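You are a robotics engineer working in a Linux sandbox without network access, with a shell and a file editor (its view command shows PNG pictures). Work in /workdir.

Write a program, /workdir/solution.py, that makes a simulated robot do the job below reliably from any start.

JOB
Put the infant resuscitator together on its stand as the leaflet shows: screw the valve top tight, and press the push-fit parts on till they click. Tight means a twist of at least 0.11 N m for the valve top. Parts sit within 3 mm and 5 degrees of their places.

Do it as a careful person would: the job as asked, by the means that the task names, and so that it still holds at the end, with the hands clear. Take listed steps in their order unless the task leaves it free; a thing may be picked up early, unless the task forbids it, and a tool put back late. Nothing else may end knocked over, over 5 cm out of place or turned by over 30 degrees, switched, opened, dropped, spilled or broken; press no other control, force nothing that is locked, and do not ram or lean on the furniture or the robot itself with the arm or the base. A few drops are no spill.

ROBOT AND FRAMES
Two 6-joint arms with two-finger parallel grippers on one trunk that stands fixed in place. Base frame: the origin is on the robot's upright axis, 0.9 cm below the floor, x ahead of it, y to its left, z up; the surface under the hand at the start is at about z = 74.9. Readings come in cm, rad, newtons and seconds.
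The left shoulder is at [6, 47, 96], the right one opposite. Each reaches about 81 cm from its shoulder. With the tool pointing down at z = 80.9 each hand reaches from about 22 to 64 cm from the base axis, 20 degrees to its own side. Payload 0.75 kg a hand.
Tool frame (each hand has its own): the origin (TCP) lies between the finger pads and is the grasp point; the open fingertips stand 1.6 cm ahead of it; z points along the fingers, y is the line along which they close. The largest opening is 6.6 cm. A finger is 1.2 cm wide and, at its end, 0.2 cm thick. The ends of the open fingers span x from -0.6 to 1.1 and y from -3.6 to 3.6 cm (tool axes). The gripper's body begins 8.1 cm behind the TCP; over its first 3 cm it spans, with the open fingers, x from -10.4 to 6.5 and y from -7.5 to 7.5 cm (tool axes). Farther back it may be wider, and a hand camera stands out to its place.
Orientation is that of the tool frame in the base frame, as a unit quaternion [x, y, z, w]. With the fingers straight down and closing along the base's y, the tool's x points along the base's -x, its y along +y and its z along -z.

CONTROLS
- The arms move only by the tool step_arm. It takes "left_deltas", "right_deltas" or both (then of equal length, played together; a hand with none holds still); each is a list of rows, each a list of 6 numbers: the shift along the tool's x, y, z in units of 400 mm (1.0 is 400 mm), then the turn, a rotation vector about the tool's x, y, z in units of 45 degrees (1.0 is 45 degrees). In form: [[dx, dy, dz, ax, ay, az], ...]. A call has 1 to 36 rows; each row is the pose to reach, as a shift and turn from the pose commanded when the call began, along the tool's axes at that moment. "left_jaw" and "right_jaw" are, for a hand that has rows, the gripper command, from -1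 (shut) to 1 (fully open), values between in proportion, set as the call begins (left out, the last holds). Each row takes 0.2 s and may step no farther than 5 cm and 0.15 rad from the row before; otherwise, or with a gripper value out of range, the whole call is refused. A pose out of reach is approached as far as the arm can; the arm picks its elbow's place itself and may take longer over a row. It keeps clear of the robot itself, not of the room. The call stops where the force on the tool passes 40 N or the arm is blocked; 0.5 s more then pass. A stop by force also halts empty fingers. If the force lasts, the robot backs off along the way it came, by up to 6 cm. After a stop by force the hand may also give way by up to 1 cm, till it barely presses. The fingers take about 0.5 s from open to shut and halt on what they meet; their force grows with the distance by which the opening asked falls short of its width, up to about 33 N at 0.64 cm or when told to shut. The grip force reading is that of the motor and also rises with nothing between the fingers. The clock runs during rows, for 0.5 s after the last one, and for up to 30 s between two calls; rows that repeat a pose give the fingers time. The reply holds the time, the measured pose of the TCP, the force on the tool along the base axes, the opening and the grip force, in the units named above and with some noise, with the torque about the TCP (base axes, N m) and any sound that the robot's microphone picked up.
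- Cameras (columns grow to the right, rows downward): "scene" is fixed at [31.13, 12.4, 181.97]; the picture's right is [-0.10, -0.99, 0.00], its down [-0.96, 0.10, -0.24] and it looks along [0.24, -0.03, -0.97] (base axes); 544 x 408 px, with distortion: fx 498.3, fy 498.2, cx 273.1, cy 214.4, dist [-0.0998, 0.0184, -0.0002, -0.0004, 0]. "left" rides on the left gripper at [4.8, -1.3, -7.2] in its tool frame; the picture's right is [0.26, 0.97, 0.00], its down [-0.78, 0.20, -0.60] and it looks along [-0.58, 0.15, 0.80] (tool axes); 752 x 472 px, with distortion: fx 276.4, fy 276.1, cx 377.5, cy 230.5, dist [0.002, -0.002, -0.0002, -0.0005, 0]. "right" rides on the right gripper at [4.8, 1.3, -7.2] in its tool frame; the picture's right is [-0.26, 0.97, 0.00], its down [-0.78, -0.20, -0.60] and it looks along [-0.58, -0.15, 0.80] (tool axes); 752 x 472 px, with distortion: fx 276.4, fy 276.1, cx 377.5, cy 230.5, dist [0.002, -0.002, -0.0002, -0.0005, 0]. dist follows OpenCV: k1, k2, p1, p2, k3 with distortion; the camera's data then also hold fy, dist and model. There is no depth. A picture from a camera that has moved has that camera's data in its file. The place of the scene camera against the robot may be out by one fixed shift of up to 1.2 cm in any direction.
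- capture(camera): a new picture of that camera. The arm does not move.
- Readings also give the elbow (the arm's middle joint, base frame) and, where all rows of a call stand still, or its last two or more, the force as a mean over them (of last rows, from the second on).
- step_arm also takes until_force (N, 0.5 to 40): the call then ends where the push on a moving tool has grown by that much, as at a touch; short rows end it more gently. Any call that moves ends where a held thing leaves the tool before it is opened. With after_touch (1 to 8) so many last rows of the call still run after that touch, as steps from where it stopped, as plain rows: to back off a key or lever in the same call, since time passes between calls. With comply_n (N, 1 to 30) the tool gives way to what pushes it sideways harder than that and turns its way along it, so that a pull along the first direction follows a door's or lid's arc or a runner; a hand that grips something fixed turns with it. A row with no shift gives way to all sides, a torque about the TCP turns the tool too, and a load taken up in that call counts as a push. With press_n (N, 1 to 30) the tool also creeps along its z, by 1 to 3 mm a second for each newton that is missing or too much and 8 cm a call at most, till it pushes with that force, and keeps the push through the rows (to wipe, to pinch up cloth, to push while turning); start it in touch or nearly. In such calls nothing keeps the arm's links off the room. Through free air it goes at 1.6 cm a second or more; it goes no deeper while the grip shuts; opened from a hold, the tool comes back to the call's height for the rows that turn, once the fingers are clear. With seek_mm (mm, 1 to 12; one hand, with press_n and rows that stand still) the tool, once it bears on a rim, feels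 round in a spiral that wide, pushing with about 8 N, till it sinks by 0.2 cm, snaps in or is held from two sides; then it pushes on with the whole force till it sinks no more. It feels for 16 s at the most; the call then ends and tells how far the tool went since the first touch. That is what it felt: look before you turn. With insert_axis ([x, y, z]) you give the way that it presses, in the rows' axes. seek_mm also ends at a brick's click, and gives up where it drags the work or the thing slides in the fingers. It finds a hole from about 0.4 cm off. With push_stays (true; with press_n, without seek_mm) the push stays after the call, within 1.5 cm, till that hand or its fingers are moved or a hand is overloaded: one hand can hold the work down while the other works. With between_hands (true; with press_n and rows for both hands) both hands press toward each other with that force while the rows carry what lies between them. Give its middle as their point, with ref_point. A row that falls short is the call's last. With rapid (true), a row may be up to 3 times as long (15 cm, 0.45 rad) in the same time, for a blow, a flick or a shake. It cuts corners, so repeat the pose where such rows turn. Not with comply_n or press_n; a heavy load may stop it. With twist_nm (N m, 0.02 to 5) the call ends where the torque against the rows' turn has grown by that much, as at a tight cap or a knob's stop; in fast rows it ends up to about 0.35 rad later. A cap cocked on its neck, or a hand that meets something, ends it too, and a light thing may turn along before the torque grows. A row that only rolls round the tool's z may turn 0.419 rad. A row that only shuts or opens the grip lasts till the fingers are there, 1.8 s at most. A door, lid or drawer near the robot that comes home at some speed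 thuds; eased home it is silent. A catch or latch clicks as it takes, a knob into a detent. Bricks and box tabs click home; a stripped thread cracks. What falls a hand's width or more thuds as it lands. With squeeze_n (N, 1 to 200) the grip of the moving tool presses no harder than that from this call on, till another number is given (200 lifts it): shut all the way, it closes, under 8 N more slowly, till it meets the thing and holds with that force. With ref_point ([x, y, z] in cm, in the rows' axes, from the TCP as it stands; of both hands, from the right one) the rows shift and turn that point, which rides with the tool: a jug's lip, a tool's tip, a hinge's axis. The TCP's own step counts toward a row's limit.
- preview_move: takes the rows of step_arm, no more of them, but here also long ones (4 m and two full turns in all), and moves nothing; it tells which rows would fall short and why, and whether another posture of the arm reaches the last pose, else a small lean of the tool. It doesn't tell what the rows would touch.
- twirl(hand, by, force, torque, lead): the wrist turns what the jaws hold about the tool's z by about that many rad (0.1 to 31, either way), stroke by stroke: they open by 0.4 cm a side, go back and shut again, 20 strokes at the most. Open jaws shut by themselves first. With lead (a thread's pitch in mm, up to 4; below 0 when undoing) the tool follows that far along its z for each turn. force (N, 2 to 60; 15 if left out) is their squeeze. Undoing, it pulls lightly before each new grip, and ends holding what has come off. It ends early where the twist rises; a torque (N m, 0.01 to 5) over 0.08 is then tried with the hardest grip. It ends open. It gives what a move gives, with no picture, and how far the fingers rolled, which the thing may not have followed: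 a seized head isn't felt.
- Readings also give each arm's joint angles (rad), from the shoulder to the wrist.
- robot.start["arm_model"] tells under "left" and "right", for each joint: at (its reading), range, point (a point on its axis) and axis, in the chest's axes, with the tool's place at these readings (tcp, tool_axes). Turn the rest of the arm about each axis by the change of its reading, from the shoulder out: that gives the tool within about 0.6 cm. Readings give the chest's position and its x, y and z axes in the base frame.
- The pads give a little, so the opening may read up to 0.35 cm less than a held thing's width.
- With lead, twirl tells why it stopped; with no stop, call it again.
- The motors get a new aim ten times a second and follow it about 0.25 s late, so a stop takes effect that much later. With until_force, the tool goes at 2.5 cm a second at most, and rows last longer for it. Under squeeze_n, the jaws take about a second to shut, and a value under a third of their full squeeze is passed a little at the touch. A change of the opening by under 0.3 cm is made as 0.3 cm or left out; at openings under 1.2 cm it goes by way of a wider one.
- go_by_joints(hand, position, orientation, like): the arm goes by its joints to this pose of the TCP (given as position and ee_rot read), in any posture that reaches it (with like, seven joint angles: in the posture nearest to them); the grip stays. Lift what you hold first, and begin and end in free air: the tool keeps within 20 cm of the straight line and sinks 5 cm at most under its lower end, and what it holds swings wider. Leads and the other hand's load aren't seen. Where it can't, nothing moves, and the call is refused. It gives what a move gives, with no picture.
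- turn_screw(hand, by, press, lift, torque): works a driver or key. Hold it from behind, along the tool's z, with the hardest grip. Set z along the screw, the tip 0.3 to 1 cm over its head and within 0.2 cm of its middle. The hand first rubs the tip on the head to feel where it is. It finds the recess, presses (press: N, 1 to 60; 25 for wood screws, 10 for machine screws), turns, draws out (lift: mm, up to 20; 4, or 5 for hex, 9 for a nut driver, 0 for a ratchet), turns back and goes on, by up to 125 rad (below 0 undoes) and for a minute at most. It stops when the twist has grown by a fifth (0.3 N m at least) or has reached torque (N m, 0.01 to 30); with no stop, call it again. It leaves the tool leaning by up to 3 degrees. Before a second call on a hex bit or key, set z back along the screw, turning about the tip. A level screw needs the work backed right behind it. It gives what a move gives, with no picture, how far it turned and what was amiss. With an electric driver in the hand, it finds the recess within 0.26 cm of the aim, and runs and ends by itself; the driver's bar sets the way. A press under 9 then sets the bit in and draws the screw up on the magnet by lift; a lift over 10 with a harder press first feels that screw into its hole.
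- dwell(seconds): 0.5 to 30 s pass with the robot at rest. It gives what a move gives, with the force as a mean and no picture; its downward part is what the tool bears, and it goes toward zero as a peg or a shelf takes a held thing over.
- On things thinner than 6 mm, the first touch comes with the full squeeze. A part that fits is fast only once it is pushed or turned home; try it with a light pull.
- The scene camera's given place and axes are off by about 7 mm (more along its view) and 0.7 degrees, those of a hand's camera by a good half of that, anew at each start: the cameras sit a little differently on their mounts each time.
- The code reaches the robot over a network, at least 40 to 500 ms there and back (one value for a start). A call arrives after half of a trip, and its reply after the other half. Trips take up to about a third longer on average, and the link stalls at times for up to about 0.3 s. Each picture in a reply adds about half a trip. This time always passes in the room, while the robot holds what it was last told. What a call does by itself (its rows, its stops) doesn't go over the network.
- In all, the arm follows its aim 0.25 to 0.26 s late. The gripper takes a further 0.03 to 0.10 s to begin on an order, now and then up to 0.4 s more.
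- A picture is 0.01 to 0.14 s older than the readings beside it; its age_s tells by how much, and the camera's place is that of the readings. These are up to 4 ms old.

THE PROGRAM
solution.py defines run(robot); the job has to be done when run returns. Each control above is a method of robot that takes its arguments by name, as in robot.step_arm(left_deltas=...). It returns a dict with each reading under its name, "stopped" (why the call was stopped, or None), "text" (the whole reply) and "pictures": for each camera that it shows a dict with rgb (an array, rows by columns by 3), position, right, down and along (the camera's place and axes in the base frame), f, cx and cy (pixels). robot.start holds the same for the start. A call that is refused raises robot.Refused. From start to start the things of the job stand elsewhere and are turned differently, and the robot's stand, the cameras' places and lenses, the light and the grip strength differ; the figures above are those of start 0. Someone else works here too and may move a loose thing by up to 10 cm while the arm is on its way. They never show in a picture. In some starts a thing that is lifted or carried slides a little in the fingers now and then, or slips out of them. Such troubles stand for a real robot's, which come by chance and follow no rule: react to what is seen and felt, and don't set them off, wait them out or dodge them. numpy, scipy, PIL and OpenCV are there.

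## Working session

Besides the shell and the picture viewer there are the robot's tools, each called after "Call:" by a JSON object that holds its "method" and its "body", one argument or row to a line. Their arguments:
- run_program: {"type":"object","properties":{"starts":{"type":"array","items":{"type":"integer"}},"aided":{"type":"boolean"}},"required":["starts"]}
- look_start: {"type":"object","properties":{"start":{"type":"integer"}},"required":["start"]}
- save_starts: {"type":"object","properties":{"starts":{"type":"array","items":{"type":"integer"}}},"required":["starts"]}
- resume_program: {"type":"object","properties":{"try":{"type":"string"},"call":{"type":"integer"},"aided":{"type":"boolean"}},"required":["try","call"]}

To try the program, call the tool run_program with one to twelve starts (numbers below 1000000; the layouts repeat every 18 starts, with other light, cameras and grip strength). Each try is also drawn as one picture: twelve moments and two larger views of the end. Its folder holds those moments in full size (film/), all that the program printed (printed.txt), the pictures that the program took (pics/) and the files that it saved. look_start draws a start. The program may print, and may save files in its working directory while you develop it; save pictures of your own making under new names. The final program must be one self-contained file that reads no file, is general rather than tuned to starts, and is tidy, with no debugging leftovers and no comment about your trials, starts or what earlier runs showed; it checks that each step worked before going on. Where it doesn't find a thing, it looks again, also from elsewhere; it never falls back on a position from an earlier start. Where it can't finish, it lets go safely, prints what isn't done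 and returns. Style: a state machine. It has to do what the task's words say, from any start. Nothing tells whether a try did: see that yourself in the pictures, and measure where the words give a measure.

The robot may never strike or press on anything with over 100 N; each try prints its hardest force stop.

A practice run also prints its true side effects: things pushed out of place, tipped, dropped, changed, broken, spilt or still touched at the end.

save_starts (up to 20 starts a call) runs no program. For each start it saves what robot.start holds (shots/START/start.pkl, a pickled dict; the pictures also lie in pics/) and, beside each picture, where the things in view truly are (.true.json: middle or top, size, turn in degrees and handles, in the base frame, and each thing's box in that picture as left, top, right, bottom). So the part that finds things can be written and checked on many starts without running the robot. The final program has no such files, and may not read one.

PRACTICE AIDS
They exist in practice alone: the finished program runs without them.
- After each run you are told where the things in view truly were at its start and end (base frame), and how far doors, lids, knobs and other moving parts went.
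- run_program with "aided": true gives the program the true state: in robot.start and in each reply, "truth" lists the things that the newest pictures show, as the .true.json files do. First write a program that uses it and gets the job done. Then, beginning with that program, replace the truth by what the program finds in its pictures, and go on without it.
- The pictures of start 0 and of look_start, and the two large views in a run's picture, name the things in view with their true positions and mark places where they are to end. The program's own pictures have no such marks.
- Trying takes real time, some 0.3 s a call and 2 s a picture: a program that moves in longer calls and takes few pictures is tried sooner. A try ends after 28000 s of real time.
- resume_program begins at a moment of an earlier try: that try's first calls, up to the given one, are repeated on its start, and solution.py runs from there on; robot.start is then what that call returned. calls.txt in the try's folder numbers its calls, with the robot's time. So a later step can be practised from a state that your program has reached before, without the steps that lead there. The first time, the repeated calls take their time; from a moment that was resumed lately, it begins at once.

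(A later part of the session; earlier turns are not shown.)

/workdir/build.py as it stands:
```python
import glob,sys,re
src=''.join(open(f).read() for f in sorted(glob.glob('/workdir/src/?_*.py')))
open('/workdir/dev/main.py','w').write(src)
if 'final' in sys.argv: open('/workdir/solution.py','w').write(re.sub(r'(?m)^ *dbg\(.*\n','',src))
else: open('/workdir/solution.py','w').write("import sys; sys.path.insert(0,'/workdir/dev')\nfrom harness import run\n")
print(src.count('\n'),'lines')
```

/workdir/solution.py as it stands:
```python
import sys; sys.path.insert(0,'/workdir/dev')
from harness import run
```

```bash
cd /workdir; python build.py final; python /tmp/lint.py 2>&1 | tail; awk 'length>120' solution.py | head; cp solution.py dev/final_v4.py; rm -rf dev/src_v4; cp -r src dev/src_v4; diff dev/final_v3.py dev/final_v4.py; grep -n "truth\|open(\|dbg\|pickle" solution.py | head
```

```text
2544 lines
unused local carry {'effects'}
undefined set()
unused global []
unused attr set()
1848a1849,1853
>     def askew(self):
>         """Whether the diverter's spout is too far out of line with the side arm; more passes after each retry."""
>         allowed = min(0.055 + 0.01 * self.tries["take off", len(self.to_do)], 0.08)
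>         return self.kind is DIVERTER and abs(heading(self.astray())) > allowed
> 
1872a1878,1882
>     def view_part(self, distance, elevation):
>         """Points the hand's camera at the part; the diverter is seen with its spout to one side, clear of the tube."""
>         centre, spout = self.part.centre, self.part.pose[:3, 0]
>         self.hand.view(centre, distance, elevation, self.hand.broadside(centre, spout) * (self.kind is DIVERTER))
> 
2302c2312
<         seen = self.watch()
---
>         seen = self.watch() and self.height() > -0.5
2305,2306c2315,2316
<             self.hand.view(self.part.centre, 16, 0.7)
<             seen = self.sees(self.hand, self.part) or self.world.measure_above(self.hand.look(), self.part)
---
>             self.view_part(16, 0.7)
>             seen = self.watch() or self.world.measure_above(self.hand.picture, self.part)
2318,2319c2328
<         askew = kind is DIVERTER and abs(heading(self.astray())) > 0.06 and self.may_try("turn", 3)
<         started = self.height() < kind.narrows - 0.2 and not askew
---
>         started = self.height() < kind.narrows - 0.2 and not self.askew()
2328c2337
<         if not self.may_try("take off", 4):
---
>         if not self.may_try("take off", 5):
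2333c2342
<         """Presses on the part from above with both fingertips."""
---
>         """Presses on the part from above with both fingertips; on the diverter only with its spout seen in line."""
2340c2349,2350
<         best = (cost + tilt ** 2).argmin()
---
>         spout_hidden = (self.kind is DIVERTER) * (np.cos(yaw) > 0.6)
>         best = (cost + tilt ** 2 + 2 * spout_hidden).argmin()
2344c2354,2357
<         hand.press(shift(z=-0.5) @ part.pose @ presses[best], TIP, 34 if self.kind.fit == "push" else 6)
---
>         pose = shift(z=-0.5) @ part.pose @ presses[best]
>         self.world.mind_spout([hand.picture], part)
>         if not self.askew():
>             hand.press(pose, TIP, 34 if self.kind.fit == "push" else 6)
2370c2383
<         hand.view(self.part.centre, 16, 0.7)
---
>         self.view_part(16, 0.7)
2453c2466,2467
<         askew = np.mean([wrap(4 * heading(self.things[kind].pose_on(stand))) / 4 for kind in (BODY, DIVERTER)])
---
>         turns = np.array([wrap(4 * heading(self.things[kind].pose_on(stand))) / 4 for kind in (BODY, DIVERTER)])
>         turn = turns.mean()
2456,2457c2470,2471
<         if abs(askew) < np.radians(2) or np.isinf(cost.min()) or not self.may_try("square up", 3):
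<             return self.finish if abs(askew) < np.radians(5) else self.give_up
---
>         if abs(turn) < np.radians(2) or np.isinf(cost.min()) or not self.may_try("square up", 3):
>             return self.finish if np.abs(turns).max() < np.radians(5) else self.give_up
2460c2474
<         hand.line(body.pose @ spin(Z, -askew) @ inv(body.pose) @ hand.pose, 0.1)
---
>         hand.line(body.pose @ spin(Z, -turn) @ inv(body.pose) @ hand.pose, 0.1)
2462c2476
<         housing.settle(stand, housing.pose_on(stand) @ spin(Z, -askew), [0.1, 0.1, 0.05, 0.01, 0.01, 0.1])
---
>         housing.settle(stand, housing.pose_on(stand) @ spin(Z, -turn), [0.1, 0.1, 0.05, 0.01, 0.01, 0.1])
```

```bash
cd /workdir; sed -n 1,400p src/h_job.py
```

```text
# ---------------------------------------------------------------------------------------------
# The job
# ---------------------------------------------------------------------------------------------

TILTS = np.radians(np.arange(-180, 180, 5))
ROLL = np.eye(6)[5]
# Where a hand surveys the table from: how far ahead and outward, and its turn inward and tilt.
LOOKOUTS = [(25, 30, 0, -0.15), (36, 18, 0.5, 0.1), (42, 28, 0, 0.05), (48, 34, 0, 0.25), (36, 42, -0.15, 0)]
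SIDE_ARM = 0.4                  # its handiest bearing, from the line to the right shoulder
TIGHT = 0.22                    # N m as the motor reads it; the wrist's own friction is about 0.03 of that
SLID = [0.25, 0.05, 0.25, 0.05, 0.12, 0.05]                      # how far a part may have shifted in the fingers
BY_THE_SIDE = {BAG: Grip(9.7, 5.95, 6.6, give=0.5, bite=0.5),    # where it narrows, so that it cannot slide up
               BODY: Grip(1.45, 4.0, 5.4, bite=0.5),             # clear of the bag and the thread
               LIMITER: Grip(0.84, 3.9, 5.6, bite=0.45, endwise=True)}      # together with the side arm under it


class Job:
    """A state machine: each state is a method that does one step, checks it and returns the next state.

    Getting ready:      survey > search > calibrate > choose_spot (> pull_stand)
    For each part:      (sight_side_arm >) approach (> search) > pick > carry (> put_down, hand_over) > align > insert,
      if it is laid on:   release > check
      if it is pushed on: push > release > check (> press_home, squeeze_home, mend > check)
      the valve top:      steady > hold_body > screw > let_go > release > check
    Ending:             sight_side_arm > square_up > finish
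    Trouble in any state leads to recover, and too much of it to give_up.
    """

    def __init__(self, robot):
        self.link = Link(robot)
        self.world = World(self.link)
        self.things, self.hands = self.world.things, self.world.hands
        self.to_do = list(LEAFLET_ORDER)
        self.tries = collections.Counter()
        self.hand, self.grip, self.seat, self.spot = self.hands[0], None, None, None
        self.tight = False

    def run(self, state):
        while state:
            state = self.step(state)

    def step(self, state):
        try:
            return state()
        except (Trouble, ValueError, LookupError, cv2.error) as trouble:
            print(f"{state.__name__}: {trouble}")
            return self.recover if self.may_try("recover", 10) and not isinstance(trouble, Hopeless) else self.give_up

    def may_try(self, what, times):
        """Counts an attempt at something, for the part that is being mounted."""
        self.tries[what, len(self.to_do)] += 1
        return self.tries[what, len(self.to_do)] <= times

    # What the states share

    @property
    def kind(self):
        return self.to_do[0] if self.to_do else None

    @property
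    def part(self):
        return self.things.get(self.kind)

    @property
    def held(self):
        return self.part and self.part.parent is self.hand

    @property
    def fast(self):
        """Whether the part has clicked home or is screwed tight."""
        return {"push": self.link.clicks > 0, "screw": self.tight, "lay": False}[self.kind.fit]

    @property
    def tower(self):
        return [self.things[kind] for kind in [STAND] + LEAFLET_ORDER if kind not in self.to_do]

    def astray(self):
        """The part's pose on its seat."""
        return inv(self.seat) @ self.part.pose_on(self.things[self.kind.on])

    def height(self):
        return self.astray()[2, 3]

    def askew(self):
        """Whether the diverter's spout is too far out of line with the side arm; more passes after each retry."""
        allowed = min(0.055 + 0.01 * self.tries["take off", len(self.to_do)], 0.08)
        return self.kind is DIVERTER and abs(heading(self.astray())) > allowed

    def foot(self):
        """The held part's foot in the tool's frame."""
        return self.part.pose_on(self.hand)[:3, 3]

    def goal(self, height):
        """The tool's pose that puts the held part so far above its seat."""
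        return self.things[self.kind.on].pose @ self.seat @ shift(z=height) @ inv(self.part.pose_on(self.hand))

    def sees(self, hand, thing, *others):
        picture = hand.look()
        for other in others:
            self.world.measure(picture, other)
        return self.world.measure(picture, thing).seen

    def shake_tower(self, turn=0.012):
        """The tower stands loosely in the socket, so it may lean when it is touched, and turn by its side arm."""
        if HOUSING not in self.to_do:
            turn = FIXED if BODY in self.to_do else max(turn, 0.04 * (self.kind is LIMITER))
            self.things[HOUSING].loosen([0.05, 0.05, 0.03, 0.008, 0.008, turn])

    def expect_on_seat(self):
        spread = [0.1, 0.1, 0.3, 0.05, 0.05, FIXED if self.kind.round else 0.1]
        self.world.place(self.kind, self.things[self.kind.on], self.seat, spread)

    def view_part(self, distance, elevation):
        """Points the hand's camera at the part; the diverter is seen with its spout to one side, clear of the tube."""
        centre, spout = self.part.centre, self.part.pose[:3, 0]
        self.hand.view(centre, distance, elevation, self.hand.broadside(centre, spout) * (self.kind is DIVERTER))

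    def watch(self):
        """Measures the part and the top of the tower with both hands' cameras; tells if the part was seen."""
        seen = any([self.sees(hand, self.part, *self.tower[-6:]) for hand in (self.hand.other, self.hand)])
        if seen:
            self.world.mind_spout([hand.picture for hand in self.hands], self.part)
        return seen

    def holds(self):
        """Whether the part is still felt or seen between the fingers; if it is seen, it is measured there."""
        gap = self.hand.arm.gap
        if gap < min(0.3 * self.grip.width - 0.15, 0.5):
            return False
        for spread in (0.3, 1.0, 3.0):
            self.part.loosen(spread * np.array(SLID))
            if self.sees(self.hand, self.part):
                return norm(self.part.centre - put(self.hand.pose, TIP)) < self.kind.size + 0.7
        return gap > 0.18

    def reach(self, hand, thing, held, q, opening, tolerance=0.35):
        """Brings the open fingers down round a thing, making sure on the way that it is still there."""
        hand.travel(hand.arm.ik(raised(thing.pose @ held, 5), q), jaw=opening)
        for rise in (5, 2):
            if rise < 5:
                hand.line(raised(thing.pose @ held, rise))
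            if not self.sees(hand, thing):
                raise Trouble(f"the {thing.kind.name} is no longer where it was")
        hand.correct(raised(thing.pose @ held, 2), tolerance=0.12)
        if not hand.arrive(thing.pose @ held, tolerance=tolerance):
            raise Trouble(f"the fingers do not get down to the {thing.kind.name}")

    def close_in(self, space, thing, grip, holds):
        """Shuts the fingers gently on a thing above the table, in the best of these holds, coming along them."""
        hand, name, poses = space.hand, thing.kind.name, thing.pose @ holds
        q, cost = space.postures(poses, grip.opening, *(poses @ shift(z=z) for z in (-2, -4, -6)))
        if np.isinf(cost.min()):
            raise Trouble(f"the {name} cannot be held")
        held, q = holds[cost.argmin()], q[cost.argmin()]
        hand.travel(hand.arm.ik(thing.pose @ held @ shift(z=-6), q), jaw=grip.opening)
        self.shake_tower()
        for back in (2.5, 0):
            if not self.sees(hand, thing):
                raise Trouble(f"the {name} is no longer where it was")
            hand.line(thing.pose @ held @ shift(z=-back), 0.2)
        hand.arrive(thing.pose @ held)
        hand.touch(grip)

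    def take_by_the_side(self, hand, thing, also=()):
        """Grips a part of the tower with the fingers about level, clear also of these postures of the other arm."""
        grip = BY_THE_SIDE[thing.kind]
        yaw, tilt, side = grid(YAWS, np.radians(np.arange(75, 121, 5)), (-1, 1))
        self.close_in(Space(hand, also=also), thing, grip, grip.pose(yaw, tilt * side))
        hand.arm.set_jaw(0)
        if abs(grip.misfit(hand.arm.gap)) > 2:
            raise Trouble(f"the fingers missed the {thing.kind.name}")

    def note_hold(self, hand, grip):
        """Notes that the part is now between this hand's fingers, which have centred it."""
        self.hand, self.grip = hand, grip
        pose = self.part.pose_on(hand)
        self.part.settle(hand, shift(y=grip.off - put(pose, grip.height * UP)[1]) @ pose, 0.5 * np.array(SLID))

    @staticmethod
    def leave_by_the_side(hand, thing):
        hand.relax()
        hand.arm.set_jaw(BY_THE_SIDE[thing.kind].opening)
        hand.line(hand.pose @ shift(z=-6))

    # Getting ready

    def sweep(self):
        """A search in new pictures: from the scene camera and from each free hand, a little elsewhere every time."""
        if not self.may_try("search", 7):
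            raise Hopeless("there is nowhere else to look")
        count = self.tries["search", len(self.to_do)] - 1
        aside = shift(*(count > 0) * spin(Z, 2.4 * count)[:2, 0] * [3, 7])
        for hand in self.hands:
            hand.park()
        pictures = [self.world.look("scene")]
        for hand in [self.hand.other] if self.held else self.hands:
            for x, y, turn, tilt in LOOKOUTS:
                pose = aside @ shift(x, hand.outward * y, 109) @ pointing(-hand.outward * turn, tilt)
                q = hand.arm.ik(pose, hand.rest)
                if Space(hand).clearance(q, OPEN) > 2:
                    hand.travel(q.clip(hand.arm.low + 0.08, hand.arm.high - 0.08), jaw=OPEN)
                    pictures.append(hand.look())
            hand.park()
        return Search(self.world, pictures)

    def survey(self):
        """Finds how the hands' cameras sit and brings the arms to rest."""
        for hand in self.hands:
            hand.arm.anchor()
            self.world.measure_fingers(hand.look(), hand)
            hand.arm.follow([hand.rest])
        return self.search

    def search(self):
        """Looks for the loose parts on the table; one that was lost over the tower may have fallen onto its seat."""
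        self.sweep().find_all(self.to_do)
        if self.part:
            return self.calibrate if self.kind is HOUSING else self.approach
        if self.seat is None:
            return self.search
        self.expect_on_seat()
        return self.check

    def calibrate(self):
        """Looks at the stand from several sides, which shows how the arms' readings err."""
        stand = self.things[STAND]
        for hand in self.hands:
            seen = 0
            for distance, elevation, bearing in ((24, 0.7, 0.7), (22, 0.7, -0.7), (18, 1.3, 0)):
                hand.view(stand.centre, distance, elevation, bearing)
                seen += self.sees(hand, stand, *self.world.near(hand.pose[:3, 3], 25, stand))
            hand.park()
            if seen < 2:
                raise Trouble("the stand is no longer where it was")
        return self.choose_spot

    def choose_spot(self):
        """Finds a free place for the stand where a hand can stand upright above the valve top."""
        stand = self.things[STAND]
        here = stand.centre[:2]
        spots = here + np.stack(grid(np.arange(-24, 25), np.arange(-24, 25)), 1)
        spots = spots[norm(spots - here, axis=1).argsort()]
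        left, right = (norm(spots - hand.arm.shoulder[:2], axis=1) for hand in self.hands)
        cost = (0.3 * (left - 60).clip(0) ** 2 + 0.3 * (right - 58).clip(0) ** 2
                + 4 * (np.minimum(left, right) - 54).clip(0) ** 2 + 0.3 * norm(spots - here, axis=1))
        others = [thing for thing in self.world.everything if thing is not stand and thing.parent is stand.parent]
        others = cKDTree(np.vstack([put(thing.pose, thing.kind.skin)[:, :2] for thing in others]))
        plate = put(stand.pose, STAND.skin[(np.abs(STAND.skin).max(1) > 7) & (STAND.skin[:, 2] < 0.1)])[:, :2] - here
        room = min(others.query(plate + here)[0].min() - 0.1, 1.5)
        i = next(i for i in cost.argsort() if i == 0 or (
            self.world.inland(plate + spots[i]).min() > 1
            and others.query(plate + np.linspace(here, spots[i], 12)[:, None], distance_upper_bound=2)[0].min() > room))
        dbg(here, spots[i], left[i], right[i], cost[0], cost[i])
        if cost[0] - cost[i] < 15 or not self.may_try("pull", 4):
            return self.carry if self.held else self.approach
        self.spot = spots[i]
        return self.put_down if self.held else self.pull_stand

    def pull_stand(self):
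        """Takes the stand by the wall of its socket and slides it, bearing some of its weight."""
        stand, grip = self.things[STAND], STAND.grip
        way = np.r_[self.spot - stand.centre[:2], 0]
        yaw, tilt = grid(YAWS, np.radians(np.arange(0, 41, 5)))
        holds = grip.pose(yaw, tilt)
        plans = []
        for hand in self.hands:
            space = Space(hand, [stand])
            q, cost = space.from_above(stand.pose @ holds, grip.opening, 5)
            cost += space.cost(hand.arm.ik(shift(*way) @ stand.pose @ holds, q), grip.opening) + 2 * tilt ** 2
            lever = abs(np.cross(stand.centre - hand.arm.shoulder, unit(way))[2])
            plans.append((cost.min() + lever / 60, hand, holds[cost.argmin()], q[cost.argmin()]))
        cost, hand, held, q = min(plans, key=lambda plan: plan[0])
        if np.isinf(cost):
            return self.approach
        self.hand = hand
        self.reach(hand, stand, held, q, grip.opening)
        hand.arm.set_jaw(0)
        start, extra = hand.pose, np.zeros(6)
        hand.arm.urge = np.array([0, -1, -1, 0, 0, 0])
        hand.arm.glide(hand.bearing(start, 4 * UP))
        for share in [*np.linspace(0, 1, int(norm(way) / 2.5) + 2)[1:], 1, 1]:
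            pose = shift(*way * share) @ start
            if hand.arm.glide(hand.bearing(pose, 4 * UP + 4 * unit(way)) + extra, 6):
                break
            extra[0] = np.clip(extra[0] + 0.7 * (hand.arm.ik(pose, q) - hand.q)[0], -0.08, 0.08)
        hand.relax()
        hand.arm.set_jaw(grip.opening)
        moved = shift(*(put(hand.pose, TIP) - put(start, TIP))[:2])
        self.world.note(STAND, moved @ stand.pose, 1.0)
        hand.line(shift(z=5) @ hand.pose)
        self.find_stand(hand)
        return self.choose_spot

    def find_stand(self, hand):
        stand = self.things[STAND]
        hand.view(stand.centre, 22, 0.8)
        picture = hand.look()
        if not (self.world.measure(picture, stand).seen
                or self.world.measure(picture, self.world.note(STAND, stand.pose, 2.0)).seen):
            self.sweep().find_stand()
        hand.park()

    # Fetching a part

    def sight_side_arm(self):
        """Looks how the tower is turned, since the next step goes by the valve body's side arm."""
        left, right = self.hands
        left.park()
        right.view(self.things[BODY].centre, 18, 0.5)
        self.shake_tower(0.08)
        picture = right.look()
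        if not {thing.kind for thing in self.tower if self.world.measure(picture, thing).seen} & {BODY, LIMITER}:
            raise Trouble("the valve body is no longer where it was")
        return self.approach if self.to_do else self.square_up

    def approach(self):
        """Takes a close look at the part and at what lies round it, and another if it is not where it was."""
        if not self.part:
            return self.search
        was, axis, count = self.part.centre, self.part.pose[:3, 2], self.tries["look", len(self.to_do)]
        self.hand = hand = min(self.hands, key=lambda hand: norm(was - hand.arm.shoulder))
        hand.other.park()
        bearing = 0.7 * np.sin(2.1 * count) + 0.8 * hand.broadside(was, axis) * (self.kind is LIMITER)
        hand.view(was, 16 + self.kind.size, 1.0, bearing)
        picture, around = hand.look(), self.world.near(was, 18, *self.tower)
        Search(self.world, [picture]).find_again([thing for thing in around if thing.parent is self.world.table])
        if self.part and norm(self.part.centre - was) < 0.8:
            self.world.mind_knob(picture, self.part)
            self.world.mind_hollow(picture, self.part)
            return self.pick
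        self.world.false_leads[self.kind].append(was)
        return self.approach if self.may_try("look", 30) and count % 3 < 2 else self.search

    def seats(self):
        """The poses that the part may end in, one for each turn about the tower's axis that the leaflet allows."""
        base = self.things[self.kind.on].pose @ self.kind.seat
        if self.kind is BODY:
            yaws = heading(self.things[STAND].pose) + np.arange(4) * np.pi / 2
            yaws = yaws[np.abs(wrap(yaws - azimuth(self.hands[1].arm.shoulder - base[:3, 3]) - SIDE_ARM)) < 0.82]
        elif self.kind is DIVERTER:
            yaws = heading(self.things[BODY].pose) + np.array([np.pi])
        else:
            yaws = YAWS
        return base @ spin(Z, yaws - heading(base))

    def plan_hold(self, hand, grip):
        """The cost, tool pose and posture of the best way to hold the part, both to take it and to mount it."""
        kind, pose = self.kind, self.part.pose
        step = 10 if abs(pose[2, 2]) > 0.9 else 5
        yaw, tilt = grid(np.radians(np.arange(0, 360, step)) + np.arctan2(pose[2, 1], pose[2, 0]), TILTS)
        holds = grip.pose(yaw, tilt)
        slant = np.abs((pose @ holds)[:, 2, 1])
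        fair = (slant < 0.66) & (lean(pose @ holds) > np.pi - 1.1)
        holds, tilt = holds[fair], tilt[fair]
        q, cost = Space(hand, [self.part], bare=self.part).from_above(pose @ holds, grip.opening, 5)
        if np.isinf(cost).all():
            return np.inf, None, None
        space, mounting = Space(hand, [self.part]), np.full(len(holds), np.inf)
        if not (kind.round or grip.inverted):
            mounting = np.min([space.from_above(seat @ holds, grip.opening, kind.rise)[1] for seat in self.seats()], 0)
        elif not (grip.endwise or grip.inverted):
            for each in np.unique(tilt[np.isfinite(cost)]):
                poses = shift(z=kind.drop) @ self.seats() @ grip.pose(0, each)
                mounting[tilt == each] = space.from_above(poses, grip.opening, kind.rise)[1].min()
        cost += np.minimum(mounting + 0.5 * np.sin(tilt) ** 2, 10 + 5 * np.abs(tilt)) + 4 * slant[fair]
        dbg('hold', hand.side, cost.min(), np.degrees(tilt[cost.argmin()]), slant[fair][cost.argmin()], q[cost.argmin()])
        return cost.min(), holds[cost.argmin()], q[cost.argmin()]

    def pick(self):
        """Grips the part and lifts it; a thin flange is first drawn away from whatever it could catch under."""
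        kind, part = self.kind, self.part
        grips = [kind.capsized] if kind.capsized and lean(part.pose) > 2.4 else [kind.grip, *kind.spares]
        for hand, grip in itertools.product((self.hand, self.hand.other), grips):
            cost, held, q = self.plan_hold(hand, grip)
            if np.isfinite(cost):
                break
        else:
            raise Trouble(f"the {kind.name} cannot be taken where it is")
        self.hand = hand
        hand.other.park()
        self.reach(hand, part, held, q, grip.opening)
        hand.touch(grip)
        hand.arm.set_jaw(0)
        if abs(grip.misfit(hand.arm.gap)) > 1 and self.may_try("grip again", 2):
            hand.arm.set_jaw(grip.opening)
            raise Trouble(f"the fingers have no good hold on the {kind.name}")
        self.note_hold(hand, grip)
        against = self.world.footprints(hand)
        against = against[norm(against - part.centre[:2], axis=1) < kind.size + 0.5]
        if kind.fit == "lay" and len(against):
            hand.line(shift(*0.6 * unit(part.centre[:2] - against.mean(0)), 0.15) @ hand.pose, 0.1, free=False)
        hand.line(raised(hand.pose, 5))
        if not self.holds():
            raise Trouble(f"the {kind.name} did not come along")
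        return self.carry

    def carry(self):
        """Brings the part above its seat, and the other hand's camera beside it."""
```

```bash
cd /workdir; sed -n 400,780p src/h_job.py; uptime; nproc; free -g; df -h /workdir | tail -1
```

```text
        """Brings the part above its seat, and the other hand's camera beside it."""
        hand, kind, part = self.hand, self.kind, self.part
        if self.grip.inverted:
            return self.hand_over
        seats = self.seats()
        poses = shift(z=kind.drop) @ seats @ inv(part.pose_on(hand))
        q, cost = Space(hand, [part]).from_above(poses, self.grip.width + 1, kind.rise)
        if np.isinf(cost.min()) or self.grip.endwise:
            return self.put_down
        self.seat, low = inv(self.things[kind.on].pose) @ seats[cost.argmin()], q[cost.argmin()]
        high = hand.arm.ik(self.goal(kind.drop + kind.rise), low)
        hand.travel(high)
        entry = put(seats[0], kind.entry * UP)
        bearing = 0.7 * hand.other.broadside(entry, self.things[BODY].pose[:3, 0]) if kind is LIMITER else 0.0
        hand.other.view(entry, 15, 0.4, bearing, [(low, OPEN), (high, OPEN)])
        return self.align

    def put_down(self):
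        """Sets the part down on a free spot, to take it afresh.

        If it can be stood up, it is turned as it is to be mounted; else it is laid with its top toward the arm.
        """
        hand, kind, part = self.hand, self.kind, self.part
        hand.other.park()
        spots = self.world.free_spots(hand, kind.size + 3)[:6]
        which, yaw, tilt = grid(range(len(spots)), YAWS[::2], np.radians(np.arange(-60, 61, 5)))
        held, outward = part.pose_on(hand), azimuth(spots[which] - hand.arm.shoulder)
        lying = pointing(yaw, tilt) @ held
        lying[:, :3, 3] = spots[which] - lying[:, :3, :3] @ kind.centre
        lying[:, 2, 3] = spots[which, 2] + 0.25 - (lying[:, 2, :3] @ kind.skin.T).min(1)
        poses = lying @ inv(held)
        q, cost = Space(hand, [part]).from_above(poses, self.grip.opening, 4)
        seat = self.seats()[0]
        turn = wrap(heading(lying) - outward - heading(seat) + azimuth(seat[:3, 3] - hand.arm.shoulder))
        standing = 5 * lean(lying) + np.abs(turn) * (not kind.round)
        laid = 12 + 2 * (spin(Z, -outward) @ lying)[:, 0, 2]
        daring = 0.8 + 0.15 * self.tries["put down", len(self.to_do)]
        best = (cost + np.where(lean(lying) < daring * kind.steady, standing, laid)).argmin()
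        dbg('pd', np.degrees(lean(lying)[best]), np.degrees(tilt[best]), 'min', np.degrees(lean(lying)[np.isfinite(cost)].min(initial=9)))
        if np.isinf(cost[best]) or not self.may_try("put down", 6):
            raise Trouble(f"there is no place to set the {kind.name} down")
        hand.travel(hand.arm.ik(raised(poses[best], 4), q[best]))
        hand.arrive(poses[best])
        hand.arm.set_jaw(self.grip.opening)
        self.world.let_fall(part)
        hand.withdraw()
        return self.choose_spot if kind is HOUSING else self.approach

    def hand_over(self):
        """Passes a part that lay upside down to the other hand, which then has it the right way round."""
        giver, taker, part, grip = self.hand, self.hand.other, self.part, self.kind.grip
        taker.park()
        *places, roll = grid(np.arange(25, 56, 5), np.arange(-24, 25, 6), np.arange(14, 36, 7), YAWS[::3])
        places = put(self.world.table.pose, np.stack(places, 1))
        x, y, _ = (unit(places - giver.arm.shoulder) - unit(places - taker.arm.shoulder)).T
        poses = shift(*places.T) @ pointing(np.arctan2(y, x), np.pi / 2) @ spin(Z, roll)
        facing = poses @ shift(z=2 * TIP[2]) @ spin(X, np.pi)
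        q, cost = Space(giver).postures(poses, OPEN, poses @ shift(z=-6))
        cost += Space(taker, [part]).postures(facing, OPEN, facing @ shift(z=-6))[1]
        cost += 0.1 * (15 - self.world.inland(places)).clip(0) + 0.02 * places[:, 2]
        if np.isinf(cost.min()):
            raise Trouble(f"there is no room to hand the {self.kind.name} over")
        giver.travel(q[cost.argmin()])
        if not self.holds():
            raise Trouble(f"the {self.kind.name} has left the fingers")
        self.close_in(Space(taker, [part], bare=part), part, grip, grip.pose(YAWS, 0))
        if abs(grip.misfit(taker.arm.gap)) > 2 or taker.arm.gap < 0.15:
            raise Trouble(f"the fingers missed the {self.kind.name}")
        taker.arm.set_jaw(0)
        giver.arm.set_jaw(self.grip.opening)
        self.note_hold(taker, grip)
        giver.line(giver.pose @ shift(z=-6))
        giver.park()
        if not self.holds():
            raise Trouble(f"the {self.kind.name} has left the fingers")
        return self.carry

    # Mounting it

    def align(self):
        """Brings the part right over its seat, as both hands' cameras see it."""
        hand, kind = self.hand, self.kind
        if not self.holds():
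            raise Trouble(f"the {kind.name} has left the fingers")
        if self.grip.misfit(hand.arm.gap) < -1 and self.may_try("grip again", 2):
            return self.put_down
        self.shake_tower()
        picture = hand.other.look()
        if not any([self.world.measure(picture, thing).seen for thing in self.tower]):
            raise Trouble("the stand is no longer where it was")
        self.watch()
        if self.world.mind_knob(picture, self.part) and self.may_try("turn round", 3):
            return self.carry
        hand.line(self.goal(kind.entry + 0.7), 0.15)
        self.watch()
        return self.insert

    def lower(self, depth, beside):
        """Lowers the part in short steps, keeping it over its seat, until it is so deep or bears on something."""
        hand, stalls = self.hand, 0
        while self.height() > depth + 0.1 and stalls < 3:
            height = self.height()
            threading = abs(height - self.kind.narrows - 0.2) < 0.6
            if not stalls:
                hand.correct(beside @ self.goal(height), self.foot(), 0.06 if threading else 0.15, free=False)
            step = min(0.3 if threading else 0.6, height - depth + 0.1) + 0.12 * stalls
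            hand.line(beside @ self.goal(height - step), 0.1, free=False)
            stalls = stalls + 1 if self.height() > height - 0.06 else 0
            dbg('lower', stalls, self.astray()[:3, 3], hand.arm.gap, self.link.reply[hand.side + '_ft_force'][2])

    def insert(self):
        """Lowers the part onto its seat; where it catches on a rim, it is lifted and aimed a little aside."""
        hand, kind = self.hand, self.kind
        count = self.tries["insert", len(self.to_do)]
        beside = shift(*spin(Z, 2.4 * count)[:2, 0] * 0.035 * np.sqrt(max(count - 1, 0)))
        for depth in sorted({max(kind.narrows - 0.5, kind.drop), kind.drop}, reverse=True):
            self.lower(depth, beside)
            self.shake_tower()
            if not self.holds():
                raise Trouble(f"the {kind.name} has left the fingers")
            self.watch()
            dbg('seen', self.astray()[:3, 3], np.degrees(lean(self.astray())))
            caught = self.height() > min(depth + 1.1, kind.narrows - 0.22)
            if caught or norm(self.astray()[:2, 3]) > 0.7 or lean(self.astray()) > 0.2:
                hand.line(shift(z=kind.entry + 1.0 - self.height()) @ hand.pose, 0.15)
                if not self.may_try("insert", 20):
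                    raise Trouble(f"the {kind.name} does not go on")
                return self.carry if count % 3 == 2 or lean(self.astray()) > 0.1 else self.align
        return {"push": self.push, "screw": self.steady, "lay": self.release}[kind.fit]

    def push(self):
        """Pushes the part as hard as it can be without sliding in the fingers.

        Two are only set on lightly: the diverter, whose turn is checked before it clicks, and the limiter.
        """
        hand = self.hand
        hand.press(self.goal(0), self.foot(), 5 if self.kind in (DIVERTER, LIMITER) else 0.55 * hand.arm.grip_force)
        return self.release

    def release(self):
        """Lets go of the part and draws the fingers off it; a pinch is eased first, so the wall does not cling."""
        self.hand.relax()
        if self.kind.grip.off:
            self.hand.arm.set_jaw(0, GENTLY)
        self.hand.arm.set_jaw(self.kind.grip.opening)
        self.expect_on_seat()
        self.hand.withdraw()
        return self.check

    def check(self):
        """Goes on to the next part only if this one is seen in its place and has clicked, where it should."""
        kind = self.kind
        self.things[STAND].loosen([0.1, 0.1, 0.01, 0.001, 0.001, 0.01])
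        self.shake_tower()
        seen = self.watch() and self.height() > -0.5
        if not seen and not self.fast:
            self.expect_on_seat()
            self.view_part(16, 0.7)
            seen = self.watch() or self.world.measure_above(self.hand.picture, self.part)
        seated = norm(self.astray()[:3, 3]) < 0.28 and lean(self.astray()) < 0.08
        dbg('CHECK', kind.name, seen, self.fast, self.astray()[:3, 3], np.degrees(lean(self.astray())), np.degrees(heading(self.astray())), truth(kind))
        popped = self.link.pops and self.link.clicks < (kind.fit == "push")
        if popped and self.may_try("mend", 2):
            return self.mend
        if not popped and (self.fast or (seen and seated and kind.fit == "lay")):
            self.to_do.pop(0)
            self.seat, self.link.clicks, self.link.pops, self.world.whim = None, 0, 0, 0
            return self.sight_side_arm if self.kind in (DIVERTER, LIMITER, None) else self.approach
        if not seen:
            self.world.forget(kind)
            raise Trouble(f"the {kind.name} did not stay on")
        started = self.height() < kind.narrows - 0.2 and not self.askew()
        if started and kind.fit == "screw":
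            return self.hold_body
        if started and kind is LIMITER and self.may_try("squeeze", 3):
            return self.squeeze_home
        if started and kind.ledge and self.may_try("press", 4):
            return self.press_home
        if popped:
            raise Hopeless("a joint has come loose and does not click home again")
        if not self.may_try("take off", 5):
            raise Trouble(f"the {kind.name} does not go home")
        return self.approach

    def press_home(self):
        """Presses on the part from above with both fingertips; on the diverter only with its spout seen in line."""
        hand, part, (radius, height) = self.hand, self.part, self.kind.ledge
        hand.other.park()
        opening = max(2 * radius - 0.2, 0)
        yaw, tilt = grid(YAWS, np.radians(np.arange(-55, 56, 5)))
        presses = shift(z=height + 0.5) @ pointing(yaw, tilt) @ shift(-TIP[0] - 0.4 * np.sign(tilt), 0, -TIP[2])
        q, cost = Space(hand).from_above(part.pose @ presses, opening, 5)
        spout_hidden = (self.kind is DIVERTER) * (np.cos(yaw) > 0.6)
        best = (cost + tilt ** 2 + 2 * spout_hidden).argmin()
        dbg('press yaw', np.degrees(yaw[best]), np.degrees(tilt[best]), cost[best], np.degrees(yaw[(cost + tilt ** 2).argmin()]), (cost + tilt ** 2).min())
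        if np.isinf(cost[best]):
            raise Trouble(f"the {self.kind.name} cannot be pressed from above")
        self.reach(hand, part, presses[best], q[best], opening, 0.9)
        pose = shift(z=-0.5) @ part.pose @ presses[best]
        self.world.mind_spout([hand.picture], part)
        dbg('before press', np.degrees(heading(self.astray())), truth(self.kind), truth(BODY))
        if not self.askew():
            hand.press(pose, TIP, 34 if self.kind.fit == "push" else 6)
        hand.line(shift(z=2) @ hand.pose)
        hand.withdraw()
        self.expect_on_seat()
        return self.check

    def squeeze_home(self):
        """Squeezes the limiter and the side arm together, since a hard push on that arm would tip the tower."""
        left, self.hand = self.hands
        left.park()
        self.take_by_the_side(self.hand, self.part)
        if not self.fast:
            self.hand.press(self.hand.pose, TIP, 5 * self.tries["squeeze", len(self.to_do)])
        self.leave_by_the_side(self.hand, self.part)
        self.expect_on_seat()
        return self.check

    def mend(self):
        """A joint has popped loose: presses the bag and the valve body down again, until one of them clicks."""
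        hand, clicks = self.hand, self.link.clicks
        hand.other.park()
        for kind in (BAG, BODY):
            if kind not in self.to_do and self.link.clicks <= clicks:
                self.take_by_the_side(hand, self.things[kind])
                hand.press(hand.pose, TIP, 36)
                self.leave_by_the_side(hand, self.things[kind])
        self.view_part(16, 0.7)
        return self.check

    def steady(self):
        """Sets the valve top on its thread and leaves the screwing to the hand that is nearer."""
        body = self.things[BODY]
        self.hand.press(self.goal(0), self.foot(), 6)
        self.hand.relax()
        self.hand.arm.set_jaw(TOP.grip.opening)
        self.part.loosen([0.05, 0.05, 0.1, 0.02, 0.02, FIXED], body)
        self.hand = min(self.hands, key=lambda hand: norm(body.centre - hand.arm.shoulder))
        return self.hold_body

    def upright_on_top(self):
        """The posture, with the wrist not rolled, that holds the valve top most nearly along its axis."""
        arm, foot = self.hand.arm, self.part.pose[:3, 3]
        x, y, _ = foot - arm.shoulder
        poses = pointing(np.arctan2(y, x), np.radians(np.arange(60))) @ shift(z=-TIP[2])
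        q = arm.ik(shift(*foot + TOP.grip.height * UP) @ poses, self.hand.rest)
        return q[(self.hand.room(q)[:, 2] > 0).argmax()]

    def hold_body(self):
        """The other hand takes the valve body from the side, so that it cannot turn along."""
        hand, helper, body = self.hand, self.hand.other, self.things[BODY]
        upright = self.upright_on_top()
        if norm(hand.pose[:3, 3] - self.part.centre) > 3:
            helper.withdraw()
            helper.park()
            hand.travel(hand.arm.ik(hand.arm.fk(upright) @ shift(5, 0, -1), upright), jaw=TOP.grip.opening)
            self.sees(hand, self.part, body)
            hand.line(hand.arm.fk(self.upright_on_top()))
        self.take_by_the_side(helper, body, [(upright + roll * ROLL, OPEN) for roll in np.arange(-3, 3.1, 0.4)])
        return self.screw

    def twist(self, more):
        replies = [self.link.reply] + [self.link.call("dwell", seconds=0.5) for _ in range(more)]
        return np.mean([reply[self.hand.side + "_torque"][2] for reply in replies])

    def screw(self):
        """One stroke of the wrist, or less if the twist shows that the valve top is tight."""
        hand, arm, top = self.hand, self.hand.arm, self.part
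        if not self.may_try("stroke", 12):
            raise Trouble("the valve top does not get tight")
        arm.set_jaw(TOP.grip.opening)
        top.settle(self.things[BODY], shift(z=self.height()) @ self.seat, [0.03, 0.03, 0.2, 0.01, 0.01, FIXED])
        q = hand.as_read(arm.ik(raised(hand.pose, 0.4), hand.q))
        arm.follow([q, q * (1 - ROLL) - 2.75 * ROLL])
        self.shake_tower()
        self.watch()
        pose = arm.fk(self.upright_on_top() * (1 - ROLL) + hand.q * ROLL)
        if not hand.arrive(pose, TIP * UP):
            return self.screw
        hand.touch(TOP.grip)
        arm.set_jaw(0, 20)
        dbg('stroke', self.astray()[:3, 3], np.degrees(np.pi - lean(pose)), truth(TOP), truth(BODY))
        if abs(arm.gap - TOP.grip.width) > 0.5:
            raise Trouble("the fingers missed the valve top")
        aim = hand.bearing(hand.pose, -3 * UP)
        for angle in np.arange(0.3, 5.5, 0.3):
            if arm.drive([aim + angle * ROLL] * 2):
                break
            if self.twist(0) > TIGHT - 0.03 and self.twist(5) > TIGHT:
                dbg('tight', angle, self.twist(5), self.height())
                self.tight = self.height() < 0.35
                if self.tight:
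                    return self.let_go
        return self.screw

    def let_go(self):
        """The other hand lets go of the valve body, after pressing it home again if it has popped loose."""
        helper = self.hand.other
        self.hand.relax()
        if self.link.clicks < 0:
            helper.press(helper.pose, TIP, 26)
        self.leave_by_the_side(helper, self.things[BODY])
        return self.release

    # Ending

    def square_up(self):
        """Turns the whole resuscitator in the socket until side arm and spout are square to the stand."""
        if self.link.clicks < 0:
            raise Hopeless("a joint has come loose")
        hand, grip = self.hands[1], LIMITER.grip
        stand, housing, body, limiter = (self.things[kind] for kind in (STAND, HOUSING, BODY, LIMITER))
        turns = np.array([wrap(4 * heading(self.things[kind].pose_on(stand))) / 4 for kind in (BODY, DIVERTER)])
        turn = turns.mean()
        dbg('askew', np.degrees(turns), truth(BODY), truth(DIVERTER), truth(STAND))
        holds = grip.pose(*grid(YAWS, TILTS[np.abs(TILTS) < 1.6]))
        q, cost = Space(hand, [limiter]).from_above(limiter.pose @ holds, grip.opening, 5)
        if abs(turn) < np.radians(2) or np.isinf(cost.min()) or not self.may_try("square up", 3):
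            return self.finish if np.abs(turns).max() < np.radians(5) else self.give_up
        self.reach(hand, limiter, holds[cost.argmin()], q[cost.argmin()], grip.opening)
        hand.touch(grip)
        hand.line(body.pose @ spin(Z, -turn) @ inv(body.pose) @ hand.pose, 0.1)
        hand.arm.set_jaw(grip.opening)
        housing.settle(stand, housing.pose_on(stand) @ spin(Z, -turn), [0.1, 0.1, 0.05, 0.01, 0.01, 0.1])
        hand.withdraw()
        return self.sight_side_arm

    def finish(self):
        for hand in self.hands:
            hand.park()
        print("The resuscitator is put together.")

    def recover(self):
        """Gets the hands clear, keeping hold of the part if it is still held, and looks where the stand is."""
        self.world.whim = min(self.world.whim + 1, 3)
        for hand in self.hands:
            hand.arm.anchor()
        if self.held and self.fast:
            return self.release
        if self.held and not self.holds():
            if self.seat is not None and norm(self.astray()[:2, 3]) > 3:
                self.seat = None
            self.world.forget(self.kind)
        for hand in [self.hand.other] if self.held else self.hands:
            hand.get_clear()
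        if STAND not in self.things:
            return self.search
        self.find_stand(self.hand.other)
        if not self.to_do:
            return self.sight_side_arm
        if self.part and self.part.parent in self.tower:
            return self.check
        if self.held:
            return self.choose_spot if self.kind is HOUSING else self.carry
        if self.part and self.tries["recover", len(self.to_do)] % 3 == 0:
            self.world.false_leads[self.kind].append(self.part.centre)
            return self.search
        return self.calibrate if self.kind is HOUSING else self.approach

    def give_up(self):
        """Sets down what is held, gets the hands clear and says what is left to do."""
        steps = [self.put_down] if self.held else []
        self.tries.clear()
        for step in steps + [hand.get_clear for hand in self.hands]:
            try:
                step()
            except Trouble as trouble:
                print(f"give_up: {trouble}")
        print("Not done:", ", ".join(f"mounting the {kind.name}" for kind in self.to_do) or "squaring up")


def run(robot):
    job = Job(robot)
    job.run(job.survey)
 06:55:59 up 12:17,  0 users,  load average: 0.21, 0.75, 0.48
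2
               total        used        free      shared  buff/cache   available
Mem:               3           0           3           0           0           3
Swap:              0           0           0
/dev/vda        252G   26G   57G  31% /
```

```bash
cd /workdir; grep -n "def mind_spout" -A32 solution.py; grep -n "def broadside" -A8 solution.py; cmp solution.py dev/final_v4.py && echo same
```

```text
1244:    def mind_spout(self, pictures, part):
1245-        """Only its small spout shows how the diverter is turned, so that is judged from these pictures together."""
1246-        if part.kind is not DIVERTER:
1247-            return
1248-        turns = np.radians(np.arange(-40, 41))
1249-        score = sum(on_edges(picture, DIVERTER, inv(picture.pose) @ part.pose @ spin(Z, turns),
1250-                             self.screens(picture, part), 2.0) for picture in pictures)
1251-        turn = turns[(np.convolve(score - score.min(), [0.25, 0.5, 0.25], "same") - 25 * turns ** 2).argmax()]
1252-        if abs(turn) > 0.03:
1253-            part.settle(part.parent, part.pose_on(part.parent) @ spin(Z, turn), [0.03] * 3 + [0.01] * 3)
1254-
1255-    def measure_fingers(self, picture, hand):
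1256-        """Finds how a hand's camera sits, from the open fingers in its picture."""
1257-        tips = Kind("fingers", [Fingertip(finger_piece(FINGER[:2], hand.arm.gap, side).corners) for side in (-1, 1)])
1258-        expected, doubt = self.expect(picture, hand)
1259-        outline = Outline(picture, tips, expected, spacing=6.0)
1260-        shifts = np.stack(grid(*[np.arange(-1.3, 1.31, 0.1)] * 3), 1)
1261-        pixels = picture.pixels(put(expected, outline.points + shifts[:, None]))
1262-        light, dark = (np.log(picture.colours(pixels + k * outline.normals).mean(2).clip(0) + 20) for k in (3, -3))
1263-        start = expected @ shift(*shifts[np.sqrt(np.abs(light - dark)).mean(1).argmax()])
1264-        fit = snap(picture, tips, start, expected, doubt, (), (4.0, 2.5, 1.5, 1.0, 0.7))
1265-        if fit.quality > 0.7:
1266-            self.estimate.add(as_sighting(fit, picture, tips, hand.chain()))
1267-        return fit.quality > 0.7
1268-
1269-    def let_fall(self, part):
1270-        """Notes that a part which was let go just above the ground now rests on it."""
1271-        rests, spot = np.concatenate(part.kind.rests), part.centre
1272-        axes = slice(2 if part.kind.round else 0, 3)
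1273-        nearest = rests[(rests * part.pose)[:, :3, axes].sum((1, 2)).argmax()]
1274-        self.note(part.kind, shift(*spot[:2], self.floor(spot)) @ nearest, 0.5)
1275-
1276-    def note(self, kind, pose, spread):
1510:    def broadside(self, point, way):
1511-        """How far round from the arm's line something at this place that points this way is seen from the side."""
1512-        return wrap(2 * (azimuth(way) - azimuth(point - self.arm.shoulder)) + np.pi) / 2
1513-
1514-    def view(self, point, distance=18.0, elevation=0.9, bearing=0.0, also=()):
1515-        """Points the camera at a place: from about that far and high, and that much round from the arm's line."""
1516-        camera = self.world.cameras[self.side].pose_on(self)[:3, 3]
1517-        far, high, round_by, ahead = grid([0, 3, 6, 10, 16, 24], [-0.45, -0.3, -0.15, 0, 0.15, 0.3],
1518-                                          [-0.6, -0.3, 0, 0.3, 0.6], [0.25, 0.6, 0.85])
same
```

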